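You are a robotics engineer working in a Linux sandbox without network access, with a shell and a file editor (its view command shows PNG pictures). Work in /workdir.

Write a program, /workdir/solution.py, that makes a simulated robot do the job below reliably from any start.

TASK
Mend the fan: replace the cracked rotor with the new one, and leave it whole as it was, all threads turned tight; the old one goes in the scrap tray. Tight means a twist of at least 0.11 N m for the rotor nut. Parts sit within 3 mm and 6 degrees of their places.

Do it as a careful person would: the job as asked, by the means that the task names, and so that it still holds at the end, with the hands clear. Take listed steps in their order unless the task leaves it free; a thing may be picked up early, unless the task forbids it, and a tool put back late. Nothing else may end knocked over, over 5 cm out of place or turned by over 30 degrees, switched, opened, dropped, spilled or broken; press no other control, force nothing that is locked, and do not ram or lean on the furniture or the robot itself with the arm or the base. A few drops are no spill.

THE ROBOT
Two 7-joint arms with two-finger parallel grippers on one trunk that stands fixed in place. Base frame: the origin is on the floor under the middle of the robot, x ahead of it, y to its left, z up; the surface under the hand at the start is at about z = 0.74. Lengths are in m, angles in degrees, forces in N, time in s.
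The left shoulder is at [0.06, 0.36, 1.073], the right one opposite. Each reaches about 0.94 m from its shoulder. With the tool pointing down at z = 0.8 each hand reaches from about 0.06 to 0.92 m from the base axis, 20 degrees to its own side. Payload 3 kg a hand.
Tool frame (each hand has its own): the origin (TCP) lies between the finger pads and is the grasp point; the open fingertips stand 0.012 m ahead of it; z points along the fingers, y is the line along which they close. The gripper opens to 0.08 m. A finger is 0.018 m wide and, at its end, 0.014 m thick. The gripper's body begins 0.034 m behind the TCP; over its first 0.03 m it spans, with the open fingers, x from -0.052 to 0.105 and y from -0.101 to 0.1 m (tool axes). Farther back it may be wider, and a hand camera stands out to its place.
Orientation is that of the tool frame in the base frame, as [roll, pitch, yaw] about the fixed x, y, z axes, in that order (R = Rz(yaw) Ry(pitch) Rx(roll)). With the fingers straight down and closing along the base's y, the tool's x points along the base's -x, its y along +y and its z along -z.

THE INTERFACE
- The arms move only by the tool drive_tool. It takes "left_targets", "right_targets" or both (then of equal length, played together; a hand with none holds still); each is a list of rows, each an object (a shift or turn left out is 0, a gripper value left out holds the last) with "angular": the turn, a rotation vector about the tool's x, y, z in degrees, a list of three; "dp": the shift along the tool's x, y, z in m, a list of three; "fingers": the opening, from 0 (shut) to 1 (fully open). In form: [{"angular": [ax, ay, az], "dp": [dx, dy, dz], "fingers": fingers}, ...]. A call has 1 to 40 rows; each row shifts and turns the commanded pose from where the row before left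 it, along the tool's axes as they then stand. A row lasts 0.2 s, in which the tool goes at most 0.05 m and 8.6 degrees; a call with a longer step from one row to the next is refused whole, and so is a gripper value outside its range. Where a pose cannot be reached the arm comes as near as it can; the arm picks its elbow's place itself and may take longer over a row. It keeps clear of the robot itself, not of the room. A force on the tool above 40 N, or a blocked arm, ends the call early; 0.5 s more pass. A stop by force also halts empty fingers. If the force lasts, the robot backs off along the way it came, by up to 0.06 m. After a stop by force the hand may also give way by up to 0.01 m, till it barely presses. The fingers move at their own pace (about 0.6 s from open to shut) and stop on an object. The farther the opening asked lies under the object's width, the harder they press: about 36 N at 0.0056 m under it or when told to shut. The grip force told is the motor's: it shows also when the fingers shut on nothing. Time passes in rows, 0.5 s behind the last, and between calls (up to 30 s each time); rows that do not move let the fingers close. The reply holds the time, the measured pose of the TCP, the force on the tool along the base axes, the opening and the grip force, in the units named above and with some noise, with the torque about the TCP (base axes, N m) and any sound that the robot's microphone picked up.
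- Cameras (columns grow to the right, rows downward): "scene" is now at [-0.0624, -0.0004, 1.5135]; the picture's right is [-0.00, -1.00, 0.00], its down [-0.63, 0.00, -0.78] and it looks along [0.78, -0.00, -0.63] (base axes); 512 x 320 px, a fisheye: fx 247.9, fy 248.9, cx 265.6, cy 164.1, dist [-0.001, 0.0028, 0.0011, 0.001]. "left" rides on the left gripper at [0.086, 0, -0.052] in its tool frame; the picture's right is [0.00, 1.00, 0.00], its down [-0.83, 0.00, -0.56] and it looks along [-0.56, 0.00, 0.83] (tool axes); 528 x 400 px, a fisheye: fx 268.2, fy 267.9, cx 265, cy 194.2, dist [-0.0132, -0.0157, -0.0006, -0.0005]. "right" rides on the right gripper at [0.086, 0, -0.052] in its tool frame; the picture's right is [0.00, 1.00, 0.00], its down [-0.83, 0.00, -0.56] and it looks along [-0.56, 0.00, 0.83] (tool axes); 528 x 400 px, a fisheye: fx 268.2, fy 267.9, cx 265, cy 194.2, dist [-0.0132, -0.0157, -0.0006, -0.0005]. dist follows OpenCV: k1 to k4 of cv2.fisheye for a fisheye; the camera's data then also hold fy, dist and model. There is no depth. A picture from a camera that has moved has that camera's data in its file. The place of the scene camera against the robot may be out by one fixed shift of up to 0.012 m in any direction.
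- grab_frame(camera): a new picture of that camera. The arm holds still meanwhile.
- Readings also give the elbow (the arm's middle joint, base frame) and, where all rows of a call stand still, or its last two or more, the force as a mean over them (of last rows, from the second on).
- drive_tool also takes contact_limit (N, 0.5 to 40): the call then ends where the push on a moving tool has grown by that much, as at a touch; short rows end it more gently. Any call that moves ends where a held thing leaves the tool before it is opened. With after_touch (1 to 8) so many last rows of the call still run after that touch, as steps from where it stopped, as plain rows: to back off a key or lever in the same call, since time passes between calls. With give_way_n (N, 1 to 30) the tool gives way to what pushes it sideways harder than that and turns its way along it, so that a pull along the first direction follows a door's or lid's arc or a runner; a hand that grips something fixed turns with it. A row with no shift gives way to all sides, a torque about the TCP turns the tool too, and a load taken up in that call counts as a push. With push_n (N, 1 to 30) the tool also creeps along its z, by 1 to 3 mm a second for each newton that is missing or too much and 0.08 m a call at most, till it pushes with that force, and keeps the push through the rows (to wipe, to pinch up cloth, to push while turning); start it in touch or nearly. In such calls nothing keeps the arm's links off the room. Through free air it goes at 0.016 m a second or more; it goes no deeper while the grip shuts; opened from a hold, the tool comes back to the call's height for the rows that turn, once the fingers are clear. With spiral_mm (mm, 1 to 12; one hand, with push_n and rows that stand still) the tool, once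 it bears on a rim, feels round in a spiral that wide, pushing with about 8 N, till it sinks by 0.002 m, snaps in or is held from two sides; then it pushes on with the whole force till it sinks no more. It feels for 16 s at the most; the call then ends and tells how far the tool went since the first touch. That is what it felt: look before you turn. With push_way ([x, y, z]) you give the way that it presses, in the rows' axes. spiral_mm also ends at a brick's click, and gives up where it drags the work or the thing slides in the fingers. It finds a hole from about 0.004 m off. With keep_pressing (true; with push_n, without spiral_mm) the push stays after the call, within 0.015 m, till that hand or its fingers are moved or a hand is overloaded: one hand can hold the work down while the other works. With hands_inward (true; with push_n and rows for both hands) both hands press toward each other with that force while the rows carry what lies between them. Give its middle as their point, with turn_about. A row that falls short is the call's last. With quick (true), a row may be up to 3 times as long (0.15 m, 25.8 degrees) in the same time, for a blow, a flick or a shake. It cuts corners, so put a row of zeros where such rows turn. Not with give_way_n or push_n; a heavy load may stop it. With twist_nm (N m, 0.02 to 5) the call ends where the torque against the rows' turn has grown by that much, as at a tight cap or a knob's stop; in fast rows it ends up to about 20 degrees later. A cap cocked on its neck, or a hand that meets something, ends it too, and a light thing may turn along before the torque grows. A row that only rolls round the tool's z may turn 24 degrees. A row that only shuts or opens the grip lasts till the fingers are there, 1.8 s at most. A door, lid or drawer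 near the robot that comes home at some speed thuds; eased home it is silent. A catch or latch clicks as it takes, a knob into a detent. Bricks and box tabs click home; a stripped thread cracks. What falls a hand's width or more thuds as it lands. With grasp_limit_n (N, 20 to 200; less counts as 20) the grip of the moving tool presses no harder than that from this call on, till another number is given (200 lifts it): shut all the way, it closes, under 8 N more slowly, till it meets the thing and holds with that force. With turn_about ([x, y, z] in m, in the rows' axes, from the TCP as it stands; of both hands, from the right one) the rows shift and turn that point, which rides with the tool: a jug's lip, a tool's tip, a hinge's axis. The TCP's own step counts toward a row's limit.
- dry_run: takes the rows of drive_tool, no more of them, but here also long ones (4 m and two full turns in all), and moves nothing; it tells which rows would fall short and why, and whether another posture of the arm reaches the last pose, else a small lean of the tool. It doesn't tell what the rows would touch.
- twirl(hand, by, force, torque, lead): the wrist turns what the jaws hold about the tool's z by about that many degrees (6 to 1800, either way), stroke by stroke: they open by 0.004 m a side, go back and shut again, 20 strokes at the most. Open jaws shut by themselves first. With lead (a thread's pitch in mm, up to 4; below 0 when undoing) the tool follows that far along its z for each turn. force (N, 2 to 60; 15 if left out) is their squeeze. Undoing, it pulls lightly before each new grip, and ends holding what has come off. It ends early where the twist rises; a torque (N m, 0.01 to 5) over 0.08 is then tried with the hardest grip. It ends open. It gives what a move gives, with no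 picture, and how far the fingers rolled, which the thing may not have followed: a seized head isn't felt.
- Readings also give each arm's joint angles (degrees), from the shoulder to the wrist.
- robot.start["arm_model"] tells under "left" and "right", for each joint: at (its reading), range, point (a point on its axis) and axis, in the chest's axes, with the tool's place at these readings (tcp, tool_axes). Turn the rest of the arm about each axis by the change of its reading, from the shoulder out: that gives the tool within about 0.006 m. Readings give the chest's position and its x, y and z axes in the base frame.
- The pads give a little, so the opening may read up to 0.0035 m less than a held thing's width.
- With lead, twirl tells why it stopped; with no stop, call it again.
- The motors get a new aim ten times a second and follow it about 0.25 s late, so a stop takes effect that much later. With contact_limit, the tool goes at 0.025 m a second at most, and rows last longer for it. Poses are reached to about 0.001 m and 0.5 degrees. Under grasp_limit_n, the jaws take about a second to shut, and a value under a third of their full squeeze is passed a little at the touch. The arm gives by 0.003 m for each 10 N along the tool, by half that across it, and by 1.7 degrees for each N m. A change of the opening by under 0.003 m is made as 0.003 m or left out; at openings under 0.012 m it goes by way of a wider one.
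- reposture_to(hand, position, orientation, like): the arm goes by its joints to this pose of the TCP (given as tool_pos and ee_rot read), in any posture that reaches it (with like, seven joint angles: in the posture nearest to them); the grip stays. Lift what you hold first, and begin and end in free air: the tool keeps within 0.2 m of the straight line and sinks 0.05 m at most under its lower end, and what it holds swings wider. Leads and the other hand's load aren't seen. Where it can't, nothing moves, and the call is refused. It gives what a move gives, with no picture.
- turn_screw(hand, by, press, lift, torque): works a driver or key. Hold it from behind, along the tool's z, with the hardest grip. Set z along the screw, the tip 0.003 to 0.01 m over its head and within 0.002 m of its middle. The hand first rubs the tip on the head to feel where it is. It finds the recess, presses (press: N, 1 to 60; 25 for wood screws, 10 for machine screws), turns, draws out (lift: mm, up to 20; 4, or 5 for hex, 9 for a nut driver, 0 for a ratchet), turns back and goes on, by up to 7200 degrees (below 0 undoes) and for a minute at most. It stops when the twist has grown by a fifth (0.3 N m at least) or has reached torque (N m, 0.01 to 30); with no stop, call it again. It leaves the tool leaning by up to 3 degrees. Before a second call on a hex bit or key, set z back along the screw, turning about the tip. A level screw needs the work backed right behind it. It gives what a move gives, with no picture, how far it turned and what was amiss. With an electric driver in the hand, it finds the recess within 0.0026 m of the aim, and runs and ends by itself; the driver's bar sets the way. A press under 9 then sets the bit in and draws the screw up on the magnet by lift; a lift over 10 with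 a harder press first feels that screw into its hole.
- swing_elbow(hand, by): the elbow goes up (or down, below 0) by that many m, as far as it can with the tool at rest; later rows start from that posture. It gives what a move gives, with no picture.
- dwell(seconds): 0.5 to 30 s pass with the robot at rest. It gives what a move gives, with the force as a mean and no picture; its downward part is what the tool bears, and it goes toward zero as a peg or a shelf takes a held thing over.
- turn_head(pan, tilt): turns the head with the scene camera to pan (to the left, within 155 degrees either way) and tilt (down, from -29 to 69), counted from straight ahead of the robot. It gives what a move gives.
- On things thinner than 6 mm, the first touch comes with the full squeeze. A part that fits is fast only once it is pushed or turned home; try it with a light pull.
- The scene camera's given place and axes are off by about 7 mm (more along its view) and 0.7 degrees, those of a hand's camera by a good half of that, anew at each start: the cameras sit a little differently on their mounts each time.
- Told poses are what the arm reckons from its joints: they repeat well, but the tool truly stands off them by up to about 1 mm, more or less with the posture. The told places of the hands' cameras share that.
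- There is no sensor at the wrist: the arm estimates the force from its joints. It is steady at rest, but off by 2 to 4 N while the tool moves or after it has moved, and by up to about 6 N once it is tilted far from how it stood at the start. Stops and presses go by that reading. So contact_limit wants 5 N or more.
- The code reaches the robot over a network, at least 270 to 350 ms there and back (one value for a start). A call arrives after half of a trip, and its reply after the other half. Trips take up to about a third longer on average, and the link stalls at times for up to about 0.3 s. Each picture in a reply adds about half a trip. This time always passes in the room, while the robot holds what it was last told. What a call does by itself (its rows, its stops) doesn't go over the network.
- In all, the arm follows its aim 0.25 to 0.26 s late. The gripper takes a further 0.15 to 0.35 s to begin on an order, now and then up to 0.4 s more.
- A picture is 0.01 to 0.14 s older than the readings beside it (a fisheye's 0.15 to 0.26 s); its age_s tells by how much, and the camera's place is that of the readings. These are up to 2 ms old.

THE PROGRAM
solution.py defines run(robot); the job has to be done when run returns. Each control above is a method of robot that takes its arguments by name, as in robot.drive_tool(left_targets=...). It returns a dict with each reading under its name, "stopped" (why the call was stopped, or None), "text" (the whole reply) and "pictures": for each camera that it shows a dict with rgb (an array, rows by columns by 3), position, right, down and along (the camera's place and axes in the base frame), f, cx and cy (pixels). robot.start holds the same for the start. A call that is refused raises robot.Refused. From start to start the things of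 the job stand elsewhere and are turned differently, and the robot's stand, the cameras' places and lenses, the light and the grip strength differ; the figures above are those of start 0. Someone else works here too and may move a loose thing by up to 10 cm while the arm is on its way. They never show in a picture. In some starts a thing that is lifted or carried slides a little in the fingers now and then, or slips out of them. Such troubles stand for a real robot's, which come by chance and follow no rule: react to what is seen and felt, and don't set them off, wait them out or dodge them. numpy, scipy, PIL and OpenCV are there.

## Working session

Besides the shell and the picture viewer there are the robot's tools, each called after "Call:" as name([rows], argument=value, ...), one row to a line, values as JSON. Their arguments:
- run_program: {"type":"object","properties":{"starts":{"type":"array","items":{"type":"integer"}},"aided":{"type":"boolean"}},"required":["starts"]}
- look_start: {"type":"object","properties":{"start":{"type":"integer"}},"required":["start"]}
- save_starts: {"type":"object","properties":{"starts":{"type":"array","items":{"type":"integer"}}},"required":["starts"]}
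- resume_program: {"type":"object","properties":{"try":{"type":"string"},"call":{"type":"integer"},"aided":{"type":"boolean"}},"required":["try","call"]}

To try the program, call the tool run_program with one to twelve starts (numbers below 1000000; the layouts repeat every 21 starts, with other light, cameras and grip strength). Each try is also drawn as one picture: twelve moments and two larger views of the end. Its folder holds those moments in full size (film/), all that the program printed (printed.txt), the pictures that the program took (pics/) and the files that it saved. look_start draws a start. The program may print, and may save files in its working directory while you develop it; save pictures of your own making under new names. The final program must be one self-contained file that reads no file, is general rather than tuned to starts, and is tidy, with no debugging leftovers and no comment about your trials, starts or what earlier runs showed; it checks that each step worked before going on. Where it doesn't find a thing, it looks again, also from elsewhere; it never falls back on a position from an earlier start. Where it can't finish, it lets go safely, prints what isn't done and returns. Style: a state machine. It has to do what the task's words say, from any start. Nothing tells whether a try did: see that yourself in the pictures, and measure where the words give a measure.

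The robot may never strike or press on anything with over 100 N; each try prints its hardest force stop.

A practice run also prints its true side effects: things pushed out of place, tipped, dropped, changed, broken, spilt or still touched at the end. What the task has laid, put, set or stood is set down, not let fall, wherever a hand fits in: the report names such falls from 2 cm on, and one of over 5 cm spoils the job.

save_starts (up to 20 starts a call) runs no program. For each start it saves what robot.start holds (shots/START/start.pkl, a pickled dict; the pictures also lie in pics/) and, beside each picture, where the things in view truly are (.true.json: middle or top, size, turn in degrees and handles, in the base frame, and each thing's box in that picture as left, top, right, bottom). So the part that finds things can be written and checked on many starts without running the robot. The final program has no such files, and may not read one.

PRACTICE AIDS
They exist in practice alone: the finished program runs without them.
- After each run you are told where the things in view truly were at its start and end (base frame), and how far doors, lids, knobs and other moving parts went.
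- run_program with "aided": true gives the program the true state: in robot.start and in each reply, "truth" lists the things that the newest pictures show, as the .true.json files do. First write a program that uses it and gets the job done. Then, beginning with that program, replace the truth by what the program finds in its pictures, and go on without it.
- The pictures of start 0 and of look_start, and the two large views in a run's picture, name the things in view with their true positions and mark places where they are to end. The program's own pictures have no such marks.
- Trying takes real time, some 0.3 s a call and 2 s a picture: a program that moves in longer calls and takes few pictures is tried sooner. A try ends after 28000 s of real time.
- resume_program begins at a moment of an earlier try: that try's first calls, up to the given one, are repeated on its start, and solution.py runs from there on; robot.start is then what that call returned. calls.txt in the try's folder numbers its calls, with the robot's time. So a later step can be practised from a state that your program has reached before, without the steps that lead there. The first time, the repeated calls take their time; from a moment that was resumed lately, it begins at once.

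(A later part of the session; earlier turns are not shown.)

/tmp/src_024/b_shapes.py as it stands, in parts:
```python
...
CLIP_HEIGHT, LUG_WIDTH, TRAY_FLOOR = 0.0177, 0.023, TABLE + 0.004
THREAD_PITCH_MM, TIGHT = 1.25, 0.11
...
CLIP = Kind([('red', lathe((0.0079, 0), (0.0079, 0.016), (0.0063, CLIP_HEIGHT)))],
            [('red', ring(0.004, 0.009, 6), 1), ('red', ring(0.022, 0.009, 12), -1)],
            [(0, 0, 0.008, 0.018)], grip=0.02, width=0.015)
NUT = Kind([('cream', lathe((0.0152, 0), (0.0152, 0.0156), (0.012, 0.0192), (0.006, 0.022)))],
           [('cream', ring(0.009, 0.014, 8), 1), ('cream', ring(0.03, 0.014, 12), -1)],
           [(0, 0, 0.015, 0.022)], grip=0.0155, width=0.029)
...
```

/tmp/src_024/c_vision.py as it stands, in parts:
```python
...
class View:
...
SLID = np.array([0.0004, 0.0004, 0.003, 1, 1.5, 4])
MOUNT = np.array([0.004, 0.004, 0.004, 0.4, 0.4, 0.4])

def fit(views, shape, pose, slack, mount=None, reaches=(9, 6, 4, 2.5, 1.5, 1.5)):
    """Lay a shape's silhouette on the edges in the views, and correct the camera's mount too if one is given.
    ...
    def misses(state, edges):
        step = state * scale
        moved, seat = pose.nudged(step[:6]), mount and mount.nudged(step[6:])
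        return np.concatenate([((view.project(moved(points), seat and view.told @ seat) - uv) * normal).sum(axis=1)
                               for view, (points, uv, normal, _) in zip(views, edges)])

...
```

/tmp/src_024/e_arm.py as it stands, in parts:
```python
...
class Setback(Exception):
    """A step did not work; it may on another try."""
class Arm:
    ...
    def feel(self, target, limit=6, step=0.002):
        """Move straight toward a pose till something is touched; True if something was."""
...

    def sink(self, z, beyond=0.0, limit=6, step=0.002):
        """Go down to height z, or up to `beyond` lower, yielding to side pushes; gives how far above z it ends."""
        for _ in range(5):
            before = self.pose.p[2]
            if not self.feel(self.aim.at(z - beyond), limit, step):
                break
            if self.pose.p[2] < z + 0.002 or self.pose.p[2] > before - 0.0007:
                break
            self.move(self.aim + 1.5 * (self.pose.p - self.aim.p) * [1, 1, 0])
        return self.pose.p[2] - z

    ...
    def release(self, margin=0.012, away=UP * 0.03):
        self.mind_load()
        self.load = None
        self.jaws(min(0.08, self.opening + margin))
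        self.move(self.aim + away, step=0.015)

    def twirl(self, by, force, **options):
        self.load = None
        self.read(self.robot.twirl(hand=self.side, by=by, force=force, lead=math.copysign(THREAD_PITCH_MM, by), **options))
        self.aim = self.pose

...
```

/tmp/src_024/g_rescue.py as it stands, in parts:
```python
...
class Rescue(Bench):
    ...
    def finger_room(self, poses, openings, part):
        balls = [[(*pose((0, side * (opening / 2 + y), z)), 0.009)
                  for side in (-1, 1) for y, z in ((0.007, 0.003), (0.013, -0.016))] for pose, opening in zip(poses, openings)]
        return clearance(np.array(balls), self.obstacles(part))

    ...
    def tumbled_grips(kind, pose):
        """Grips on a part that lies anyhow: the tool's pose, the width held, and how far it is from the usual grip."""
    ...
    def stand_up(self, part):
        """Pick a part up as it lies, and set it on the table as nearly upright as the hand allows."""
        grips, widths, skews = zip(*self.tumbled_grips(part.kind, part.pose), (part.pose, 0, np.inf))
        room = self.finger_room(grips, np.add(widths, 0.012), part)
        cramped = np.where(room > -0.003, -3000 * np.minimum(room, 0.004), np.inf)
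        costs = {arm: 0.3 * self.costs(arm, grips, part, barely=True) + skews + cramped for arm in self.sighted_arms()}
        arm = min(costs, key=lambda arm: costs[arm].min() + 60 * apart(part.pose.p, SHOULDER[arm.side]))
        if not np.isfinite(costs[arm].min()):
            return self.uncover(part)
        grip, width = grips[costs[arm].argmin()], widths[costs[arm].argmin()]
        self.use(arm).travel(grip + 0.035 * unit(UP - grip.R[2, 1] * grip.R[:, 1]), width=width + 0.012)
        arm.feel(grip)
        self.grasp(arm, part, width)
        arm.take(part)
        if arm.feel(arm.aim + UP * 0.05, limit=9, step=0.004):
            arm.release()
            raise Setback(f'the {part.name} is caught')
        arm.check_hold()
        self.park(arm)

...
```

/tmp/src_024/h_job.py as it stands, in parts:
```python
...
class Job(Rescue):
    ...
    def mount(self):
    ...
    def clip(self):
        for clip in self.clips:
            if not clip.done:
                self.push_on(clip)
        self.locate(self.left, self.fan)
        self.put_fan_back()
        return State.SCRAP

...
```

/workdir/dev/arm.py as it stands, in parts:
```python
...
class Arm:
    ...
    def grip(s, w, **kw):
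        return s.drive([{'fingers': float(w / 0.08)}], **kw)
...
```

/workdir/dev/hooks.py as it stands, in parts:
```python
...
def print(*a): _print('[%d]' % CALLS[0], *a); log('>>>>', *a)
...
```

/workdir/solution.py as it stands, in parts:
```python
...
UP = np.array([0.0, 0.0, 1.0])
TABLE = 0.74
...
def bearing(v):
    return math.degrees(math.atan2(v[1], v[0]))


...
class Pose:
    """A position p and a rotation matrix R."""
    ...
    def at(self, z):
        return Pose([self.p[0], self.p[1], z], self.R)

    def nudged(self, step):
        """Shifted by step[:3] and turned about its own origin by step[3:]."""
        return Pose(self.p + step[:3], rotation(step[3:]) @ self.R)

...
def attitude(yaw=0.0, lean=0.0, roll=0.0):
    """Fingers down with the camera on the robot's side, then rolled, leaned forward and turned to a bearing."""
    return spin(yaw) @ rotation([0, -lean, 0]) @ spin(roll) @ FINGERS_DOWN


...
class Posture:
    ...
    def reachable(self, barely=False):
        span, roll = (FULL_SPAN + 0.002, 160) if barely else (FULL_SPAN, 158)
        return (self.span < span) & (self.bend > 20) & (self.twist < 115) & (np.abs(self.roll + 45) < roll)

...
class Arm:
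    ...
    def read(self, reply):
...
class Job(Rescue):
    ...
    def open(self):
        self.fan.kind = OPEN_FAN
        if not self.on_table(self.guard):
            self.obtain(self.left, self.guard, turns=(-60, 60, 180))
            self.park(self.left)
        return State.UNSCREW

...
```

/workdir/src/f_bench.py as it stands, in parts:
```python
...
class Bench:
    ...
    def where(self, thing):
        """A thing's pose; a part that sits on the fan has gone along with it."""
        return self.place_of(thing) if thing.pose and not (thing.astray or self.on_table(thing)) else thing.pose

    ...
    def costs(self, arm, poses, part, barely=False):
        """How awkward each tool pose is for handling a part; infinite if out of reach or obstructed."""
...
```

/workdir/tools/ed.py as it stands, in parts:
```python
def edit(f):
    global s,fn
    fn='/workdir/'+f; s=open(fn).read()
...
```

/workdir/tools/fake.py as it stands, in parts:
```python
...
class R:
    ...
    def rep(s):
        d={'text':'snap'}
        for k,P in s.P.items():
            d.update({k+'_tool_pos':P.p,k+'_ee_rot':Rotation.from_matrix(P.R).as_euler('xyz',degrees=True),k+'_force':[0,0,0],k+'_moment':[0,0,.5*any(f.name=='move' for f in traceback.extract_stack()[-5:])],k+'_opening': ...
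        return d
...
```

```bash
cd /workdir && cat dev/hooks.py; cat dev/drop.py; python3 -m pyflakes solution.py 2>&1 | head; awk 'length>120' solution.py | wc -l; awk '{ if (length>m) m=length } END {print m}' solution.py
```

```text
# ======== dev hooks
import pickle, base64, traceback, zlib
np.set_printoptions(suppress=True, precision=4, linewidth=250)
LOG = []
CALLS = [0]
def log(*a): LOG.append(' '.join(str(x) for x in a))
class Spy:
    def __init__(s, r): s.r = r; s.start = r.start; s.Refused = r.Refused; s.clock = 0
    def __getattr__(s, n):
        def f(**kw):
            rep = getattr(s.r, n)(**kw); CALLS[0] += 1
            side = kw.get('hand') or kw.get('camera') or ('left' if 'left_targets' in kw else 'right')
            if side == 'scene': side = 'left'
            st = [fr.name for fr in traceback.extract_stack()[:-1] if fr.name not in ('play', 'run', 'w', '<listcomp>', '<module>')][-3:]
            extra = [l for l in rep['text'].split('\n') if l and not l.startswith(('left_', 'right_', 'chest', 'head', 'clock', 'left joints', 'right joints', 'stops so far'))]
            if side + '_tool_pos' not in rep: log(CALLS[0], n, side, '' if n == 'grab_frame' else rep['text'][:300])
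            else: log(CALLS[0], rep['clock'], side[0].upper(), '.'.join(st), *[str(rep[side + k]).replace(' ', '') for k in ('_tool_pos', '_ee_rot', '_force')], 'Mz', rep[side + '_moment'][2], 'o', rep[side + '_opening'], 'g', rep[side + '_grasp_force'],
                ' | '.join('TOUCH' if 'as much as was asked' in e else e[:200] for e in extra if n != 'grab_frame' or 'heard' in e))
            if n == 'grab_frame' and rep.get('truth'):
                log('      T', '; '.join('%s %s %s %s' % (t['name'][-9:], str(t['centre']).replace(' ', ''), t['yaw'], t['tilt']) for t in rep['truth'] if 'centre' in t and 'leaf' not in t['name']))
            return rep
        return f
def sh(p): return '%s yaw %.1f tilt %.1f' % (p.p, p.yaw, p.tilt)
def hook(cls, name, after=None, before=None):
    g = getattr(cls, name)
    def w(s, *a, **k):
        b = before(s, *a, **k) if before else None
        r = g(s, *a, **k)
        if after: after(s, r, b, *a, **k)
        return r
    setattr(cls, name, w)
_fit = fit
LAST = [0]
def fit(*a, **k):
    r = _fit(*a, **k); LAST[0] = max(LAST[0], r[1]); return r
def q():
    v = LAST[0]; LAST[0] = 0; return 'q %.2f' % v
hook(Bench, 'spot', lambda s, r, b, v, t, *a, **k: log('      spot', t.name, r, sh(t.pose) if t.pose else '', q()))
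hook(Bench, 'follow_fan', lambda s, r, b, *a, **k: log('      fan', r, sh(s.fan.pose), q()))
hook(Arm, 'check_hold', lambda arm, r, b, *a: log('      hold', arm.load.name, (arm.hold.p * 1000).round(1), 'd', ((arm.hold.p - b.p) * 1000).round(1), Rotation.from_matrix(arm.hold.R @ b.R.T).as_rotvec(degrees=True).round(1), sh(arm.load.pose), q()), lambda arm, *a: arm.hold)
hook(Arm, 'calibrate', lambda s, r, b, t: log('      mount', s.side, (s.mount.p * 1000).round(2).tolist(), Rotation.from_matrix(s.mount.R).as_rotvec(degrees=True).round(2).tolist(), sh(t.pose), q()))
hook(Rescue, 'search', lambda s, r, b, t: log('      search', t.name, sh(t.pose), t.pose.R[:, 2], q()))
hook(Job, 'centre_on_nut', lambda s, r, b, *a, **k: log('      nut', r, sh(s.nut.pose), q()))
KINDS = {k: v for k, v in globals().items() if isinstance(v, Kind)}
def enc(o, s):
    if isinstance(o, Pose): return ('P', o.p, o.R, [k for k in REST if REST[k] is o])
    if isinstance(o, Kind): return ('K', [k for k in KINDS if KINDS[k] is o][0])
    if isinstance(o, Thing): return ('T', s.things.index(o))
    return ('V', o)
def dec(e, s):
    return (REST[e[3][0]] if e[3] else Pose(e[1], e[2])) if e[0] == 'P' else KINDS[e[1]] if e[0] == 'K' else s.things[e[1]] if e[0] == 'T' else e[1]
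def snap(s, name):
    d = [{k: enc(v, s) for k, v in vars(o).items() if k not in ('robot', 'text', 'seat') or (k == 'seat' and o in (s.new, s.old))} for o in s.things + [s.left, s.right]]
    open('snap_%03d_%s.txt' % (CALLS[0], name), 'w').write(base64.b64encode(zlib.compress(pickle.dumps((CALLS[0], name, d, s.bare)))).decode())
    log('==== STATE', name); open('log.txt', 'w').write('\n'.join(LOG) + '\n')
    if name == STOP: raise KeyboardInterrupt
for st in list(State)[:-1]:
    hook(Job, st.name.lower(), before=lambda s, n=st.name: snap(s, n))
_print = print
def print(*a): _print('[%d]' % CALLS[0], *a); log('>>>>', *a)
def run(robot):
    spy = Spy(robot)
    try:
        job = Job(spy); state = State.SURVEY
        if SNAP:
            CALLS[0], name, d, job.bare = pickle.loads(zlib.decompress(base64.b64decode(SNAP))); state = State[name]
            for o, e in zip(job.things + [job.left, job.right], d):
                for k, v in e.items(): setattr(o, k, dec(v, job))
            job.clips.sort(key=lambda clip: -apart(job.place_of(clip).p, SHOULDER['left'])); job.fan_home.pose = job.fan.pose
        job.run(state)
    except KeyboardInterrupt: pass
    except Exception: print(traceback.format_exc()[-900:])
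    open('log.txt', 'w').write('\n'.join(LOG) + '\n')
DROPS = {(0.4996, 0.2944, 1.1589, 0.5307, -0.1466, 1.0781): ('guard', 'out', 0.04, 0.9), (0.6466, 0.2311, 1.1461, 0.4503, -0.2491, 1.0566): ('guard', 'out', 0.1, 0.9), (0.601, 0.2883, 1.1503, 0.5269, -0.192, 1.1552): ('guard', 'in', 0.1, 0.9), (0.5203, 0.2104, 1.0525, 0.6057, -0.2614, 1.1303): ('nut', 'out', 0.04, 0.9), (0.5744, 0.3132, 1.1188, 0.5728, -0.2182, 1.0922): ('nut', 'in', 0.05, 0.9), (0.5618, 0.2856, 1.1252, 0.5104, -0.275, 1.1212): ('nut', 'out', 0.0, 0.935), (0.489, 0.162, 1.1211, 0.5032, -0.1941, 1.0825): ('clip', 'out', 0.0, 0.93), (0.5061, 0.1949, 1.1559, 0.5805, -0.194, 1.1392): ('clip', 'in', 0.1, 0.9), (0.47, 0.213, 1.0597, 0.6099, -0.3405, 1.1096): ('cr', 'out', 0.1, 0.9), (0.5832, 0.2818, 1.0563, 0.5319, -0.1038, 1.1175): ('new', 'in', 0.03, 0.9), (0.5278, 0.2147, 1.0858, 0.5416, -0.2347, 1.1543): ('guard', 'out', 0.0, 0.96), (0.4764, 0.2106, 1.0696, 0.5074, -0.2363, 1.0833): ('nut', 'in', 0.1, 0.9)}

_init, _move = Job.__init__, Arm.move
def __init__(s, robot):
    global JOB, DROP
    _init(s, robot); JOB = s
    DROP = DROPS[min(DROPS, key=lambda k: np.linalg.norm(np.array(k) - [*robot.start['left_tool_pos'], *robot.start['right_tool_pos']]))]
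def move(s, *targets, width=None, step=0.04, still=0):
    global DROP
    if DROP and s.load and s.load.name.startswith(DROP[0]):
        poses = [s.aim] + route(s.side, s.aim, targets, 0.005, roll=s.roll)
        ds = [apart(p.p, JOB.fan.pose.p) for p in poses]
        for i, p in enumerate(poses):
            if p.p[2] >= DROP[3] and (ds[i] >= DROP[2] if DROP[1] == 'out' else ds[0] > 0.14 and ds[i] <= DROP[2]):
                print('DROP', DROP); DROP = None
                _move(s, *poses[i::-8][::-1], step=step)
                s.play([{'fingers': min(1, (s.opening + 0.008) / 0.08)}]); s.jaws(0); s.halted()
    return _move(s, *targets, width=width, step=step, still=still)
Job.__init__, Arm.move = __init__, move
python3.13: No module named pyflakes
10
132
```

```bash
cd /workdir && awk 'length>120 {print FILENAME":"FNR": "$0}' src/*.py; grep -n "CLIP_HEIGHT\|\.sink(" src/*.py
python3 - <<'E'
import ast,re,collections
src=open('solution.py').read()
t=ast.parse(src)
names=collections.Counter(re.findall(r'[A-Za-z_][A-Za-z_0-9]*',src))
for n in ast.walk(t):
    if isinstance(n,(ast.FunctionDef,ast.ClassDef)) and names[n.name]<2: print('unused def',n.name)
    if isinstance(n,ast.FunctionDef):
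        loads={x.id for x in ast.walk(n) if isinstance(x,ast.Name) and isinstance(x.ctx,ast.Load)}
        stores={x.id for x in ast.walk(n) if isinstance(x,ast.Name) and isinstance(x.ctx,ast.Store)}|{a.arg for a in n.args.args}
        u=stores-loads-{'_','self'}
        if u: print('unused local',n.name,u)
for n in t.body:
    if isinstance(n,ast.Assign):
        for x in ast.walk(n.targets[0]):
            if isinstance(x,ast.Name) and names[x.id]<2: print('unused const',x.id)
E
```

```text
src/c_vision.py:130:             shift = offsets[peak] + np.clip(0.25 * (after - before) / np.maximum(2 * top - before - after, 1e-6), -0.5, 0.5)
src/c_vision.py:172:     return pose.nudged(step[:6]), np.mean((sure > 0.3) & (np.abs(misses(state, edges)) < 0.9)), mount and mount.nudged(step[6:])
src/e_arm.py:155:         self.read(self.robot.twirl(hand=self.side, by=by, force=force, lead=math.copysign(THREAD_PITCH_MM, by), **options))
src/f_bench.py:132:         return np.where(stand.reachable(barely) & above.reachable(barely) & (room > (0.003 if barely else 0.006)), cost, np.inf)
src/g_rescue.py:50:             free = np.isfinite(self.costs(arm, poses, part)) & (self.finger_room(poses, [0.08] * len(poses), part) > 0.012)
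src/g_rescue.py:58:                   for side in (-1, 1) for y, z in ((0.007, 0.003), (0.013, -0.016))] for pose, opening in zip(poses, openings)]
src/g_rescue.py:77:         across = [(frame @ attitude(yaw, lean), kind.width, abs(lean)) for yaw in ALL_ROUND for lean in range(-180, 180, 6)]
src/g_rescue.py:88:             by_lug = [(pose @ Pose(stud * 1.04 + UP * 0.002, attitude(bearing(stud), -skew, roll)), LUG_WIDTH, 100 + skew)
src/h_job.py:117:         fits = [fit([view], NUT.shape, place + UP * rise, np.array([0.0003, 0.0003, 0.004, 0, 0, 0])) for rise in (0, 0.004, 0.008)]
src/h_job.py:287:         print('Not done: ' + '; '.join(undone) + '.' if undone else 'The fan is mended and the cracked rotor is in the tray.')
src/b_shapes.py:54:CLIP_HEIGHT, LUG_WIDTH, TRAY_FLOOR = 0.0177, 0.023, TABLE + 0.004
src/b_shapes.py:100:CLIP = Kind([('red', lathe((0.0079, 0), (0.0079, 0.016), (0.0063, CLIP_HEIGHT)))],
src/f_bench.py:184:        if arm.sink(grip.p[2], step=0.004) > 0.003:
src/f_bench.py:249:        if arm.sink(tool.p[2], beyond=0.012, step=0.0015) > 0.007:
src/f_bench.py:315:            if arm.sink(home, beyond=0.012) > 0.0035 and not shallow:
src/h_job.py:237:        touch = Pose(place + UP * CLIP_HEIGHT - R @ edge, R)
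unused local guesses {'layer'}
unused def __matmul__
unused def __call__
unused def __add__
unused def survey
unused def fetch
unused def unclip
unused def unscrew
unused def remove
unused def screw
```

```bash
cd /workdir && python3 - <<'E'
exec(open('tools/ed.py').read())
edit('src/b_shapes.py')
rep("CLIP_HEIGHT, LUG_WIDTH, TRAY_FLOOR = 0.0177, 0.023, TABLE + 0.004","LUG_WIDTH, TRAY_FLOOR = 0.023, TABLE + 0.004")
rep("(0.0063, CLIP_HEIGHT)","(0.0063, 0.0177)")
edit('src/c_vision.py')
rep("""            shift = offsets[peak] + np.clip(0.25 * (after - before) / np.maximum(2 * top - before - after, 1e-6), -0.5, 0.5)
""","""            sharpness = np.maximum(2 * top - before - after, 1e-6)
            shift = offsets[peak] + np.clip(0.25 * (after - before) / sharpness, -0.5, 0.5)
""")
rep("""    return pose.nudged(step[:6]), np.mean((sure > 0.3) & (np.abs(misses(state, edges)) < 0.9)), mount and mount.nudged(step[6:])
""","""    match = np.mean((sure > 0.3) & (np.abs(misses(state, edges)) < 0.9))
    return pose.nudged(step[:6]), match, mount and mount.nudged(step[6:])
""")
edit('src/e_arm.py')
rep("""        self.load = None
        self.read(self.robot.twirl(hand=self.side, by=by, force=force, lead=math.copysign(THREAD_PITCH_MM, by), **options))
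""","""        self.load, lead = None, math.copysign(THREAD_PITCH_MM, by)
        self.read(self.robot.twirl(hand=self.side, by=by, force=force, lead=lead, **options))
""")
rep("def sink(self, z, beyond=0.0, limit=6, step=0.002):","def sink(self, z, beyond=0.0, step=0.002):")
rep("self.feel(self.aim.at(z - beyond), limit, step)","self.feel(self.aim.at(z - beyond), step=step)")
edit('src/f_bench.py')
rep("""        return np.where(stand.reachable(barely) & above.reachable(barely) & (room > (0.003 if barely else 0.006)), cost, np.inf)
""","""        possible = stand.reachable(barely) & above.reachable(barely) & (room > (0.003 if barely else 0.006))
        return np.where(possible, cost, np.inf)
""")
edit('src/g_rescue.py')
rep("""            free = np.isfinite(self.costs(arm, poses, part)) & (self.finger_room(poses, [0.08] * len(poses), part) > 0.012)
""","""            room = self.finger_room(poses, [0.08] * len(poses), part)
            free = np.isfinite(self.costs(arm, poses, part)) & (room > 0.012)
""")
rep("""                  for side in (-1, 1) for y, z in ((0.007, 0.003), (0.013, -0.016))] for pose, opening in zip(poses, openings)]
""","""                  for side in (-1, 1) for y, z in ((0.007, 0.003), (0.013, -0.016))]
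                 for pose, opening in zip(poses, openings)]
""")
rep("""        across = [(frame @ attitude(yaw, lean), kind.width, abs(lean)) for yaw in ALL_ROUND for lean in range(-180, 180, 6)]
""","""        across = [(frame @ attitude(yaw, lean), kind.width, abs(lean))
                  for yaw in ALL_ROUND for lean in range(-180, 180, 6)]
""")
rep("""            by_lug = [(pose @ Pose(stud * 1.04 + UP * 0.002, attitude(bearing(stud), -skew, roll)), LUG_WIDTH, 100 + skew)
                      for stud in STUDS for skew in range(0, 181, 6) for roll in (0, 180)]
            return grips + [grip for grip in by_lug if grip[0].R[2, 2] < -0.4]
""","""            by_lug = [(pose @ Pose(stud * 1.04 + UP * 0.002, attitude(bearing(stud), -skew, roll)), skew)
                      for stud in STUDS for skew in range(0, 181, 6) for roll in (0, 180)]
            return grips + [(grip, LUG_WIDTH, 100 + skew) for grip, skew in by_lug if grip.R[2, 2] < -0.4]
""")
rep("""        grips, widths, skews = zip(*self.tumbled_grips(part.kind, part.pose), (part.pose, 0, np.inf))
""","""        choices = self.tumbled_grips(part.kind, part.pose)
        if not choices:
            raise Setback(f'the {part.name} offers no grip')
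        grips, widths, skews = zip(*choices)
""")
edit('src/h_job.py')
rep("""        fits = [fit([view], NUT.shape, place + UP * rise, np.array([0.0003, 0.0003, 0.004, 0, 0, 0])) for rise in (0, 0.004, 0.008)]
""","""        fits = [fit([view], NUT.shape, place + UP * rise, THREADED) for rise in (0, 0.004, 0.008)]
""")
rep("place + UP * CLIP_HEIGHT","place + UP * CLIP.height")
rep("""        print('Not done: ' + '; '.join(undone) + '.' if undone else 'The fan is mended and the cracked rotor is in the tray.')
""","""        if undone:
            print('Not done: ' + '; '.join(undone) + '.')
        else:
            print('The fan is mended and the cracked rotor is in the tray.')
""")
edit('src/c_vision.py')
rep("""MOUNT = np.array([0.004""","""THREADED = np.array([0.0003, 0.0003, 0.004, 0, 0, 0])
MOUNT = np.array([0.004""")
E
tools/build.sh; awk 'length>120' solution.py | wc -l; timeout 500 python3 tools/fake.py 0 4 2>&1 | cut -c1-200 | tail -8; cp -r src /tmp/src_025
```

```text
1596 solution.py
0
0 [0.71 0.15] [0.751, -0.03, 0.754]
   r new rotor [-0.11 -0.22] ;   l clip [-0.03  0.24] ;   l clip [-0.09  0.24] ;   l clip [-0.03  0.3 ] ;   l guard [-0.05  0.44] ;   l nut [-0.09  0.3 ] ;   r cracked rotor [ 0.1 -0.4] ;The fan is me
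   calls 187 rows 1430 cpu 12
4 [0.71 0.25] [0.896, 0.136, 0.754]
   l new rotor [-0.09 -0.18] ;   l clip [-0.05  0.26] ;   l clip [-0.03  0.2 ] ;   l clip [0.01 0.26] ;   l guard [-0.05  0.44] ;   l nut [-0.11  0.26] ;   l cracked rotor [-0.11 -0.34] ;   r cracked 
   calls 209 rows 1560 cpu 11
```

Call:
run_program(starts=[112,113,114,115,116,117,118,119,120,121,122,123])

```text
start 112: the program ran to its end; ended at 1020 s after 358 calls; force stops 0; side effects: none; picture: runs/025_start112/film.png
truly, at the start (base frame, m): new rotor middle [0.817, -0.01, 0.754], turned -73.0 degrees; front fan guard middle [0.699, 0.2, 0.901], turned -90.0 degrees; rotor nut middle [0.71, 0.2, 0.891], turned -90.0 degrees; guard clip middle [0.611, 0.2, 0.89], turned -90.0 degrees; guard clip middle [0.76, 0.114, 0.89], turned -90.0 degrees; guard clip middle [0.76, 0.286, 0.89], turned -90.0 degrees; cracked rotor middle [0.71, 0.193, 0.866], turned -90.0 degrees; scrap tray top [0.805, -0.2, 0.744], turned -90.0 degrees; little desk fan middle [0.699, 0.2, 0.816], turned -90.0 degrees; scrap tray middle [0.805, -0.2, 0.752], turned -90.0 degrees
truly, at the end (base frame, m): new rotor middle [0.709, 0.198, 0.866], turned -95.0 degrees; front fan guard middle [0.698, 0.206, 0.901], turned -95.0 degrees; rotor nut middle [0.71, 0.205, 0.891], turned 179.0 degrees; guard clip middle [0.611, 0.213, 0.89], turned -135.0 degrees; guard clip middle [0.752, 0.115, 0.89], turned -48.0 degrees; guard clip middle [0.767, 0.286, 0.89], turned 47.0 degrees; cracked rotor middle [0.799, -0.203, 0.758], turned -165.0 degrees; scrap tray top [0.805, -0.2, 0.744], turned -90.0 degrees; little desk fan middle [0.699, 0.205, 0.816], turned -95.0 degrees
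While trying to press the clips home: the clip is no longer where it was.
The fan is mended and the cracked rotor is in the tray.

start 113: the program ran to its end; ended at 1019 s after 355 calls; force stops 0; side effects: none; picture: runs/025_start113/film.png
truly, at the start (base frame, m): new rotor middle [0.843, -0.075, 0.754], turned -93.0 degrees; front fan guard middle [0.699, 0.15, 0.901], turned -90.0 degrees; rotor nut middle [0.71, 0.15, 0.891], turned -90.0 degrees; guard clip middle [0.611, 0.15, 0.89], turned -90.0 degrees; guard clip middle [0.76, 0.064, 0.89], turned -90.0 degrees; guard clip middle [0.76, 0.236, 0.89], turned -90.0 degrees; cracked rotor middle [0.71, 0.143, 0.866], turned -90.0 degrees; scrap tray top [0.805, -0.25, 0.744], turned -90.0 degrees; little desk fan middle [0.699, 0.15, 0.816], turned -90.0 degrees; scrap tray middle [0.805, -0.25, 0.752], turned -90.0 degrees
truly, at the end (base frame, m): new rotor middle [0.708, 0.142, 0.866], turned -91.0 degrees; front fan guard middle [0.698, 0.15, 0.901], turned -93.0 degrees; rotor nut middle [0.709, 0.149, 0.891], turned 168.0 degrees; guard clip middle [0.61, 0.154, 0.89], turned -81.0 degrees; guard clip middle [0.754, 0.061, 0.89], turned -64.0 degrees; guard clip middle [0.762, 0.232, 0.89], turned 25.0 degrees; cracked rotor middle [0.803, -0.257, 0.758], turned -105.0 degrees; scrap tray top [0.805, -0.25, 0.744], turned -90.0 degrees; little desk fan middle [0.698, 0.149, 0.816], turned -93.0 degrees
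The fan is mended and the cracked rotor is in the tray.

start 114: the program ran to its end; ended at 1019 s after 345 calls; force stops 0; side effects: none; picture: runs/025_start114/film.png
truly, at the start (base frame, m): new rotor middle [0.811, -0.11, 0.754], turned 77.0 degrees; front fan guard middle [0.699, 0.1, 0.901], turned -90.0 degrees; rotor nut middle [0.71, 0.1, 0.891], turned -90.0 degrees; guard clip middle [0.611, 0.1, 0.89], turned -90.0 degrees; guard clip middle [0.76, 0.014, 0.89], turned -90.0 degrees; guard clip middle [0.76, 0.186, 0.89], turned -90.0 degrees; cracked rotor middle [0.71, 0.093, 0.866], turned -90.0 degrees; scrap tray top [0.805, -0.3, 0.744], turned -90.0 degrees; little desk fan middle [0.699, 0.1, 0.816], turned -90.0 degrees; scrap tray middle [0.805, -0.3, 0.752], turned -90.0 degrees
truly, at the end (base frame, m): new rotor middle [0.702, 0.102, 0.866], turned 150.0 degrees; front fan guard middle [0.698, 0.098, 0.901], turned -90.0 degrees; rotor nut middle [0.709, 0.099, 0.891], turned -178.0 degrees; guard clip middle [0.61, 0.098, 0.89], turned -116.0 degrees; guard clip middle [0.759, 0.013, 0.89], turned -71.0 degrees; guard clip middle [0.758, 0.185, 0.89], turned 128.0 degrees; cracked rotor middle [0.803, -0.309, 0.758], turned -104.0 degrees; scrap tray top [0.805, -0.3, 0.744], turned -90.0 degrees; scrap tray middle [0.805, -0.3, 0.752], turned -90.0 degrees
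The fan is mended and the cracked rotor is in the tray.

start 115: the program ran to its end; ended at 1016 s after 345 calls; force stops 0; side effects: none; picture: runs/025_start115/film.png
truly, at the start (base frame, m): new rotor middle [0.831, -0.064, 0.754], turned 172.0 degrees; front fan guard middle [0.699, 0.15, 0.901], turned -90.0 degrees; rotor nut middle [0.71, 0.15, 0.891], turned -90.0 degrees; guard clip middle [0.611, 0.15, 0.89], turned -90.0 degrees; guard clip middle [0.76, 0.064, 0.89], turned -90.0 degrees; guard clip middle [0.76, 0.236, 0.89], turned -90.0 degrees; cracked rotor middle [0.71, 0.143, 0.866], turned -90.0 degrees; scrap tray top [0.805, -0.25, 0.744], turned -90.0 degrees; little desk fan middle [0.699, 0.15, 0.816], turned -90.0 degrees; scrap tray middle [0.805, -0.25, 0.752], turned -90.0 degrees
truly, at the end (base frame, m): new rotor middle [0.702, 0.156, 0.866], turned 148.0 degrees; front fan guard middle [0.697, 0.153, 0.901], turned -93.0 degrees; rotor nut middle [0.708, 0.152, 0.891], turned 164.0 degrees; guard clip middle [0.609, 0.156, 0.89], turned -53.0 degrees; guard clip middle [0.755, 0.065, 0.89], turned -74.0 degrees; guard clip middle [0.761, 0.236, 0.89], turned 42.0 degrees; cracked rotor middle [0.803, -0.259, 0.758], turned -104.0 degrees; scrap tray top [0.805, -0.25, 0.744], turned -90.0 degrees; little desk fan middle [0.698, 0.153, 0.816], turned -92.0 degrees
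The fan is mended and the cracked rotor is in the tray.

start 116: the program ran to its end; ended at 1043 s after 350 calls; force stops 0; side effects: none; picture: runs/025_start116/film.png
truly, at the start (base frame, m): new rotor middle [0.804, -0.042, 0.754], turned 179.0 degrees; front fan guard middle [0.749, 0.15, 0.901], turned -90.0 degrees; rotor nut middle [0.76, 0.15, 0.891], turned -90.0 degrees; guard clip middle [0.661, 0.15, 0.89], turned -90.0 degrees; guard clip middle [0.81, 0.064, 0.89], turned -90.0 degrees; guard clip middle [0.81, 0.236, 0.89], turned -90.0 degrees; cracked rotor middle [0.76, 0.143, 0.866], turned -90.0 degrees; scrap tray top [0.855, -0.25, 0.744], turned -90.0 degrees
truly, at the end (base frame, m): new rotor middle [0.754, 0.153, 0.866], turned 149.0 degrees; front fan guard middle [0.749, 0.15, 0.901], turned -92.0 degrees; rotor nut middle [0.76, 0.15, 0.891], turned -135.0 degrees; guard clip middle [0.661, 0.153, 0.89], turned -143.0 degrees; guard clip middle [0.807, 0.063, 0.89], turned -73.0 degrees; guard clip middle [0.812, 0.234, 0.89], turned 28.0 degrees; cracked rotor middle [0.849, -0.253, 0.758], turned -165.0 degrees; scrap tray top [0.855, -0.25, 0.744], turned -90.0 degrees
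While trying to press the clips home: the clip is no longer where it was.
The fan is mended and the cracked rotor is in the tray.

start 117: the program ran to its end; ended at 277 s after 134 calls; force stops 0; side effects: none; picture: runs/025_start117/film.png
truly, at the start (base frame, m): new rotor middle [0.765, -0.092, 0.754], turned -2.0 degrees; front fan guard middle [0.699, 0.1, 0.901], turned -90.0 degrees; rotor nut middle [0.71, 0.1, 0.891], turned -90.0 degrees; guard clip middle [0.611, 0.1, 0.89], turned -90.0 degrees; guard clip middle [0.76, 0.014, 0.89], turned -90.0 degrees; guard clip middle [0.76, 0.186, 0.89], turned -90.0 degrees; cracked rotor middle [0.71, 0.093, 0.866], turned -90.0 degrees; scrap tray top [0.805, -0.3, 0.744], turned -90.0 degrees; little desk fan middle [0.699, 0.1, 0.816], turned -90.0 degrees; scrap tray middle [0.805, -0.3, 0.752], turned -90.0 degrees
truly, at the end (base frame, m): new rotor middle [0.765, -0.092, 0.754], turned -2.0 degrees; front fan guard middle [0.699, 0.1, 0.901], turned -90.0 degrees; rotor nut middle [0.71, 0.1, 0.891], turned -90.0 degrees; guard clip middle [0.611, 0.1, 0.89], turned -90.0 degrees; guard clip middle [0.76, 0.014, 0.89], turned -90.0 degrees; guard clip middle [0.76, 0.186, 0.89], turned -90.0 degrees; cracked rotor middle [0.71, 0.093, 0.866], turned -90.0 degrees; scrap tray top [0.805, -0.3, 0.744], turned -90.0 degrees; scrap tray middle [0.805, -0.3, 0.752], turned -90.0 degrees
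While trying to find the fan, the new rotor and the scrap tray: the views of the fan do not agree.
While trying to find the fan, the new rotor and the scrap tray: the views of the fan do not agree.
While trying to find the fan, the new rotor and the scrap tray: the views of the fan do not agree.
While trying to find the fan, the new rotor and the scrap tray: the views of the fan do not agree.
While trying to find the fan, the new rotor and the scrap tray: the views of the fan do not agree.
While trying to find the fan, the new rotor and the scrap tray: the views of the fan do not agree.
While trying to find the fan, the new rotor and the scrap tray: the views of the fan do not agree.
While trying to find the fan, the new rotor and the scrap tray: the views of the fan do not agree.
Not done: find the fan, the new rotor and the scrap tray; bring the new rotor within reach; pull the clips off; lift the guard off; take the nut off; take the cracked rotor off; put the new rotor on; turn the nut on tight; put the guard back; press the clips home; lay the cracked rotor in the scrap tray.

start 118: the program ran to its end; ended at 1204 s after 422 calls; force stops 0; side effects: none; picture: runs/025_start118/film.png
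truly, at the start (base frame, m): new rotor middle [0.745, 0.056, 0.754], turned -79.0 degrees; front fan guard middle [0.749, 0.25, 0.901], turned -90.0 degrees; rotor nut middle [0.76, 0.25, 0.891], turned -90.0 degrees; guard clip middle [0.661, 0.25, 0.89], turned -90.0 degrees; guard clip middle [0.81, 0.164, 0.89], turned -90.0 degrees; guard clip middle [0.81, 0.336, 0.89], turned -90.0 degrees; cracked rotor middle [0.76, 0.243, 0.866], turned -90.0 degrees; scrap tray top [0.855, -0.15, 0.744], turned -90.0 degrees; scrap tray middle [0.855, -0.15, 0.752], turned -90.0 degrees; little desk fan middle [0.749, 0.25, 0.816], turned -90.0 degrees
truly, at the end (base frame, m): new rotor middle [0.758, 0.225, 0.866], turned -94.0 degrees; front fan guard middle [0.743, 0.226, 0.911], turned -90.0 degrees; rotor nut middle [0.759, 0.232, 0.891], turned 146.0 degrees; guard clip middle [0.66, 0.489, 0.749], turned -118.0 degrees; guard clip middle [0.804, 0.144, 0.891], turned -96.0 degrees; cracked rotor middle [0.641, -0.077, 0.754], turned -90.0 degrees; scrap tray top [0.855, -0.15, 0.744], turned -90.0 degrees; little desk fan middle [0.749, 0.233, 0.816], turned -94.0 degrees
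While trying to press the clips home: the clip slipped out of the fingers.
While trying to press the clips home: the fan is not to be seen.
While trying to press the clips home: the fan is not to be seen.
While trying to press the clips home: the fan is not to be seen.
While trying to press the clips home: the fan is not to be seen.
While trying to press the clips home: the fan is not to be seen.
While trying to press the clips home: the fan is not to be seen.
While trying to press the clips home: the fan is not to be seen.
While withdrawing: the fan is not to be seen.
Not done: press the clips home; lay the cracked rotor in the scrap tray.

start 119: the program ran to its end; ended at 1008 s after 333 calls; force stops 0; side effects: none; picture: runs/025_start119/film.png
truly, at the start (base frame, m): new rotor middle [0.707, -0.008, 0.754], turned -20.0 degrees; front fan guard middle [0.699, 0.2, 0.901], turned -90.0 degrees; rotor nut middle [0.71, 0.2, 0.891], turned -90.0 degrees; guard clip middle [0.611, 0.2, 0.89], turned -90.0 degrees; guard clip middle [0.76, 0.114, 0.89], turned -90.0 degrees; guard clip middle [0.76, 0.286, 0.89], turned -90.0 degrees; cracked rotor middle [0.71, 0.193, 0.866], turned -90.0 degrees; scrap tray top [0.805, -0.2, 0.744], turned -90.0 degrees; little desk fan middle [0.699, 0.2, 0.816], turned -90.0 degrees; scrap tray middle [0.805, -0.2, 0.752], turned -90.0 degrees
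truly, at the end (base frame, m): new rotor middle [0.716, 0.205, 0.866], turned 31.0 degrees; front fan guard middle [0.698, 0.2, 0.901], turned -90.0 degrees; rotor nut middle [0.71, 0.2, 0.891], turned -177.0 degrees; guard clip middle [0.611, 0.202, 0.89], turned -105.0 degrees; guard clip middle [0.758, 0.114, 0.89], turned 32.0 degrees; guard clip middle [0.76, 0.286, 0.89], turned 47.0 degrees; cracked rotor middle [0.797, -0.203, 0.758], turned -165.0 degrees; scrap tray top [0.805, -0.2, 0.744], turned -90.0 degrees; little desk fan middle [0.699, 0.201, 0.816], turned -91.0 degrees
The fan is mended and the cracked rotor is in the tray.

start 120: the program ran to its end; ended at 1053 s after 352 calls; force stops 0; side effects: none; picture: runs/025_start120/film.png
truly, at the start (base frame, m): new rotor middle [0.716, -0.016, 0.754], turned 98.0 degrees; front fan guard middle [0.749, 0.2, 0.901], turned -90.0 degrees; rotor nut middle [0.76, 0.2, 0.891], turned -90.0 degrees; guard clip middle [0.661, 0.2, 0.89], turned -90.0 degrees; guard clip middle [0.81, 0.114, 0.89], turned -90.0 degrees; guard clip middle [0.81, 0.286, 0.89], turned -90.0 degrees; cracked rotor middle [0.76, 0.193, 0.866], turned -90.0 degrees; scrap tray top [0.855, -0.2, 0.744], turned -90.0 degrees; little desk fan middle [0.749, 0.2, 0.816], turned -90.0 degrees; scrap tray middle [0.855, -0.2, 0.752], turned -90.0 degrees
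truly, at the end (base frame, m): new rotor middle [0.752, 0.206, 0.866], turned 148.0 degrees; front fan guard middle [0.746, 0.203, 0.901], turned -92.0 degrees; rotor nut middle [0.758, 0.201, 0.891], turned -38.0 degrees; guard clip middle [0.659, 0.205, 0.89], turned -126.0 degrees; guard clip middle [0.805, 0.114, 0.89], turned -74.0 degrees; guard clip middle [0.81, 0.286, 0.89], turned 33.0 degrees; cracked rotor middle [0.86, -0.193, 0.758], turned 60.0 degrees; scrap tray top [0.855, -0.2, 0.744], turned -90.0 degrees; little desk fan middle [0.747, 0.202, 0.816], turned -92.0 degrees
The fan is mended and the cracked rotor is in the tray.

start 121: the program ran to its end; ended at 1001 s after 338 calls; force stops 0; side effects: none; picture: runs/025_start121/film.png
truly, at the start (base frame, m): new rotor middle [0.684, -0.057, 0.754], turned -40.0 degrees; front fan guard middle [0.699, 0.15, 0.901], turned -90.0 degrees; rotor nut middle [0.71, 0.15, 0.891], turned -90.0 degrees; guard clip middle [0.611, 0.15, 0.89], turned -90.0 degrees; guard clip middle [0.76, 0.064, 0.89], turned -90.0 degrees; guard clip middle [0.76, 0.236, 0.89], turned -90.0 degrees; cracked rotor middle [0.71, 0.143, 0.866], turned -90.0 degrees; scrap tray top [0.805, -0.25, 0.744], turned -90.0 degrees; little desk fan middle [0.699, 0.15, 0.816], turned -90.0 degrees; scrap tray middle [0.805, -0.25, 0.752], turned -90.0 degrees
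truly, at the end (base frame, m): new rotor middle [0.715, 0.154, 0.866], turned 29.0 degrees; front fan guard middle [0.698, 0.151, 0.901], turned -91.0 degrees; rotor nut middle [0.708, 0.151, 0.891], turned 165.0 degrees; guard clip middle [0.609, 0.153, 0.89], turned -148.0 degrees; guard clip middle [0.757, 0.065, 0.89], turned -72.0 degrees; guard clip middle [0.759, 0.236, 0.89], turned 29.0 degrees; cracked rotor middle [0.803, -0.259, 0.758], turned -104.0 degrees; scrap tray top [0.805, -0.25, 0.744], turned -90.0 degrees; little desk fan middle [0.698, 0.151, 0.816], turned -91.0 degrees
While trying to put the guard back: the guard is no longer where it was.
The fan is mended and the cracked rotor is in the tray.

start 122: the program ran to its end; ended at 1017 s after 332 calls; force stops 0; side effects: none; picture: runs/025_start122/film.png
truly, at the start (base frame, m): new rotor middle [0.716, -0.057, 0.754], turned -177.0 degrees; front fan guard middle [0.699, 0.15, 0.901], turned -90.0 degrees; rotor nut middle [0.71, 0.15, 0.891], turned -90.0 degrees; guard clip middle [0.611, 0.15, 0.89], turned -90.0 degrees; guard clip middle [0.76, 0.064, 0.89], turned -90.0 degrees; guard clip middle [0.76, 0.236, 0.89], turned -90.0 degrees; cracked rotor middle [0.71, 0.143, 0.866], turned -90.0 degrees; scrap tray top [0.805, -0.25, 0.744], turned -90.0 degrees; little desk fan middle [0.699, 0.15, 0.816], turned -90.0 degrees; fan leaflet middle [0.933, 0.206, 0.873], turned -96.0 degrees
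truly, at the end (base frame, m): new rotor middle [0.706, 0.144, 0.866], turned -90.0 degrees; front fan guard middle [0.695, 0.151, 0.901], turned -90.0 degrees; rotor nut middle [0.706, 0.151, 0.891], turned 170.0 degrees; guard clip middle [0.607, 0.152, 0.89], turned -92.0 degrees; guard clip middle [0.755, 0.065, 0.89], turned -72.0 degrees; guard clip middle [0.756, 0.237, 0.89], turned 38.0 degrees; cracked rotor middle [0.801, -0.258, 0.758], turned -104.0 degrees; scrap tray top [0.805, -0.25, 0.744], turned -90.0 degrees; little desk fan middle [0.695, 0.152, 0.816], turned -90.0 degrees
The fan is mended and the cracked rotor is in the tray.

start 123: the program ran to its end; ended at 998 s after 335 calls; force stops 0; side effects: none; picture: runs/025_start123/film.png
truly, at the start (base frame, m): new rotor middle [0.816, -0.042, 0.754], turned 13.0 degrees; front fan guard middle [0.699, 0.15, 0.901], turned -90.0 degrees; rotor nut middle [0.71, 0.15, 0.891], turned -90.0 degrees; guard clip middle [0.611, 0.15, 0.89], turned -90.0 degrees; guard clip middle [0.76, 0.064, 0.89], turned -90.0 degrees; guard clip middle [0.76, 0.236, 0.89], turned -90.0 degrees; cracked rotor middle [0.71, 0.143, 0.866], turned -90.0 degrees; scrap tray top [0.805, -0.25, 0.744], turned -90.0 degrees; little desk fan middle [0.699, 0.15, 0.816], turned -90.0 degrees
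truly, at the end (base frame, m): new rotor middle [0.708, 0.14, 0.866], turned -92.0 degrees; front fan guard middle [0.697, 0.149, 0.901], turned -92.0 degrees; rotor nut middle [0.708, 0.148, 0.891], turned 163.0 degrees; guard clip middle [0.609, 0.151, 0.89], turned -93.0 degrees; guard clip middle [0.755, 0.061, 0.89], turned -75.0 degrees; guard clip middle [0.76, 0.233, 0.89], turned 42.0 degrees; cracked rotor middle [0.803, -0.258, 0.758], turned -105.0 degrees; scrap tray top [0.805, -0.25, 0.744], turned -90.0 degrees; little desk fan middle [0.698, 0.149, 0.816], turned -92.0 degrees
While trying to bring the new rotor within reach: the new rotor is no longer where it was.
The fan is mended and the cracked rotor is in the tray.
```

```bash
cd /workdir; ls runs/025_start117/pics | head -20; cat tools/pic.py; head -30 runs/025_start117/calls.txt | cut -c1-200; cat tools/vt.py | head -60
```

```text
000_left.json
000_left.png
000_right.json
000_right.png
000_scene.json
000_scene.png
001_left.json
001_left.png
002_right.json
002_right.png
006_left.json
006_left.png
008_left.json
008_left.png
011_left.json
011_left.png
013_left.json
013_left.png
016_left.json
016_left.png
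# pic.py cols scale run:call ...  -> view/a.png
import sys,cv2,numpy as np,glob,re
def path(spec):
    run,call=spec.split(':'); d=glob.glob(f'/workdir/runs/{run.replace("/","_start")}')[0]
    n=sum(1 for l in open(d+'/calls.txt') if 'grab_frame' in l and int(l.split()[0])<=int(call))
    fs=sorted(f for f in glob.glob(d+'/pics/*.png') if '/000_' not in f)
    tot=sum(1 for l in open(d+'/calls.txt') if 'grab_frame' in l)
    return fs[n-1-(tot-len(fs))]
if __name__=='__main__':
    cols,S=int(sys.argv[1]),float(sys.argv[2]); ims=[]
    for s in sys.argv[3:]:
        f=path(s); print(s,f); im=cv2.resize(cv2.imread(f),(int(528*S),int(400*S))); cv2.putText(im,s,(2,14),0,0.5,(0,255,255)); ims.append(im)
    ims+=[np.zeros_like(ims[0])]*(-len(ims)%cols)
    cv2.imwrite('/workdir/view/a.png',np.vstack([np.hstack(ims[i:i+cols]) for i in range(0,len(ims),cols)]))
1 0.2 s grab_frame
2 0.8 s grab_frame
3 3.5 s drive_tool
4 6.1 s drive_tool
5 6.4 s grab_frame
6 10.4 s drive_tool
7 10.7 s grab_frame
8 14.8 s drive_tool
9 15.2 s grab_frame
10 19.3 s drive_tool
11 19.6 s grab_frame
12 23.7 s drive_tool
13 24.1 s grab_frame
14 24.7 s grab_frame
15 25.3 s grab_frame
16 31.9 s drive_tool
17 32.2 s grab_frame
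18 35.3 s drive_tool
19 35.7 s grab_frame
20 39.1 s drive_tool
21 39.5 s grab_frame
22 42.3 s drive_tool
23 42.8 s grab_frame
24 46.8 s drive_tool
25 47.1 s grab_frame
26 51.2 s drive_tool
27 51.5 s grab_frame
28 55.5 s drive_tool
29 55.9 s grab_frame
30 60.0 s drive_tool
import json,glob,sys,time
exec(''.join(open('/workdir/src/%s.py'%n).read() for n in ('a_geometry','b_shapes','c_vision')))
np.set_printoptions(suppress=True,precision=4,linewidth=200)
CAM=Pose([0.086,0,-0.052],np.column_stack([[0,1,0],[-math.cos(math.radians(34.2)),0,-math.sin(math.radians(34.2))],[-math.sin(math.radians(34.2)),0,math.cos(math.radians(34.2))]]))
def V(f,mount=Pose(),opening=0.08):
    d=json.load(open(f[:-4]+'.json')); d['rgb']=cv2.imread(f)[:,:,::-1].copy()
    told=Pose(d['position'],Rotation.from_matrix(np.column_stack([d[k] for k in ('right','down','along')])).as_matrix())
    v=View(d,told@CAM.inverse(),opening,mount); v.f=f; return v
def draw(v,shape,pose,S=2,crop=None):
    im=cv2.resize(v.picture['rgb'][:,:,::-1]*(0.6+0.4*v.clear[...,None]),None,fx=S,fy=S,interpolation=cv2.INTER_CUBIC).clip(0,255).astype(np.uint8)
    P,uv,n,sure=v.edges(shape,pose,1.5); q=v.project(pose(P)); m=np.abs(((q-uv)*n).sum(1))
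    for a,s,e in zip(q,sure[:,0],m):
        cv2.circle(im,tuple(int(x) for x in ((a+0.5)*S-0.5)*16),14,(0,255,0) if s>0.3 and e<0.9 else (255,0,255) if s>0.3 else (255,0,0),-1,cv2.LINE_AA,4)
    if crop and len(q):
        c=((q.min(0)+q.max(0))/2*S); h=int((q.max(0)-q.min(0)).max()*S*0.6)+8
        im=cv2.resize(cv2.getRectSubPix(im,(2*h,2*h),tuple(c)),(crop,crop))
    elif crop: im=cv2.resize(im,(crop,crop))
    cv2.putText(im,'/'.join(v.f.split('/')[-3::2]),(2,12),0,0.4,(0,255,255))
    return im
def sheet(ims,cols,name='a'):
    ims=list(ims)+[np.zeros_like(ims[0])]*(-len(ims)%cols)
    cv2.imwrite('/workdir/view/%s.png'%name,np.vstack([np.hstack(ims[i:i+cols]) for i in range(0,len(ims),cols)]))
def sh(p): return '%s yaw %.2f tilt %.2f'%(p.p,p.yaw,p.tilt)
def shm(m): return '%s %s'%((m.p*1000).round(2),Rotation.from_matrix(m.R).as_rotvec(degrees=True).round(2))
sys.path.insert(0,'/workdir/tools'); from pic import path as picpath
import re,ast
def RV(spec):
    """view of run/start:call with the run's mount and opening"""
    f=picpath(spec); side=f[:-4].split('_')[-1]; call=int(spec.split(':')[1]); mount=None; op=0.08
    for l in open('/'.join(f.split('/')[:-2])+'/log.txt'):
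        m=re.match(r' +mount %s (\[.*?\]) (\[.*?\])'%side,l)
        if m: mount=Pose(np.array(ast.literal_eval(m[1]))/1000,rotation(ast.literal_eval(m[2])))
        m=re.match(r'(\d+) \S+ %s .* o (\S+) g'%side[0].upper(),l)
        if m and int(m[1])<=call: op=float(m[2]); w=l.split(); tool=Pose(eval(w[4]),Rotation.from_euler('xyz',eval(w[5]),degrees=True).as_matrix())
    v=V(f,mount,op); v=View(v.picture,tool,op,mount); v.f='a/'+spec.split('/')[0]+'/b/'+spec.split('/')[1]; return v
```

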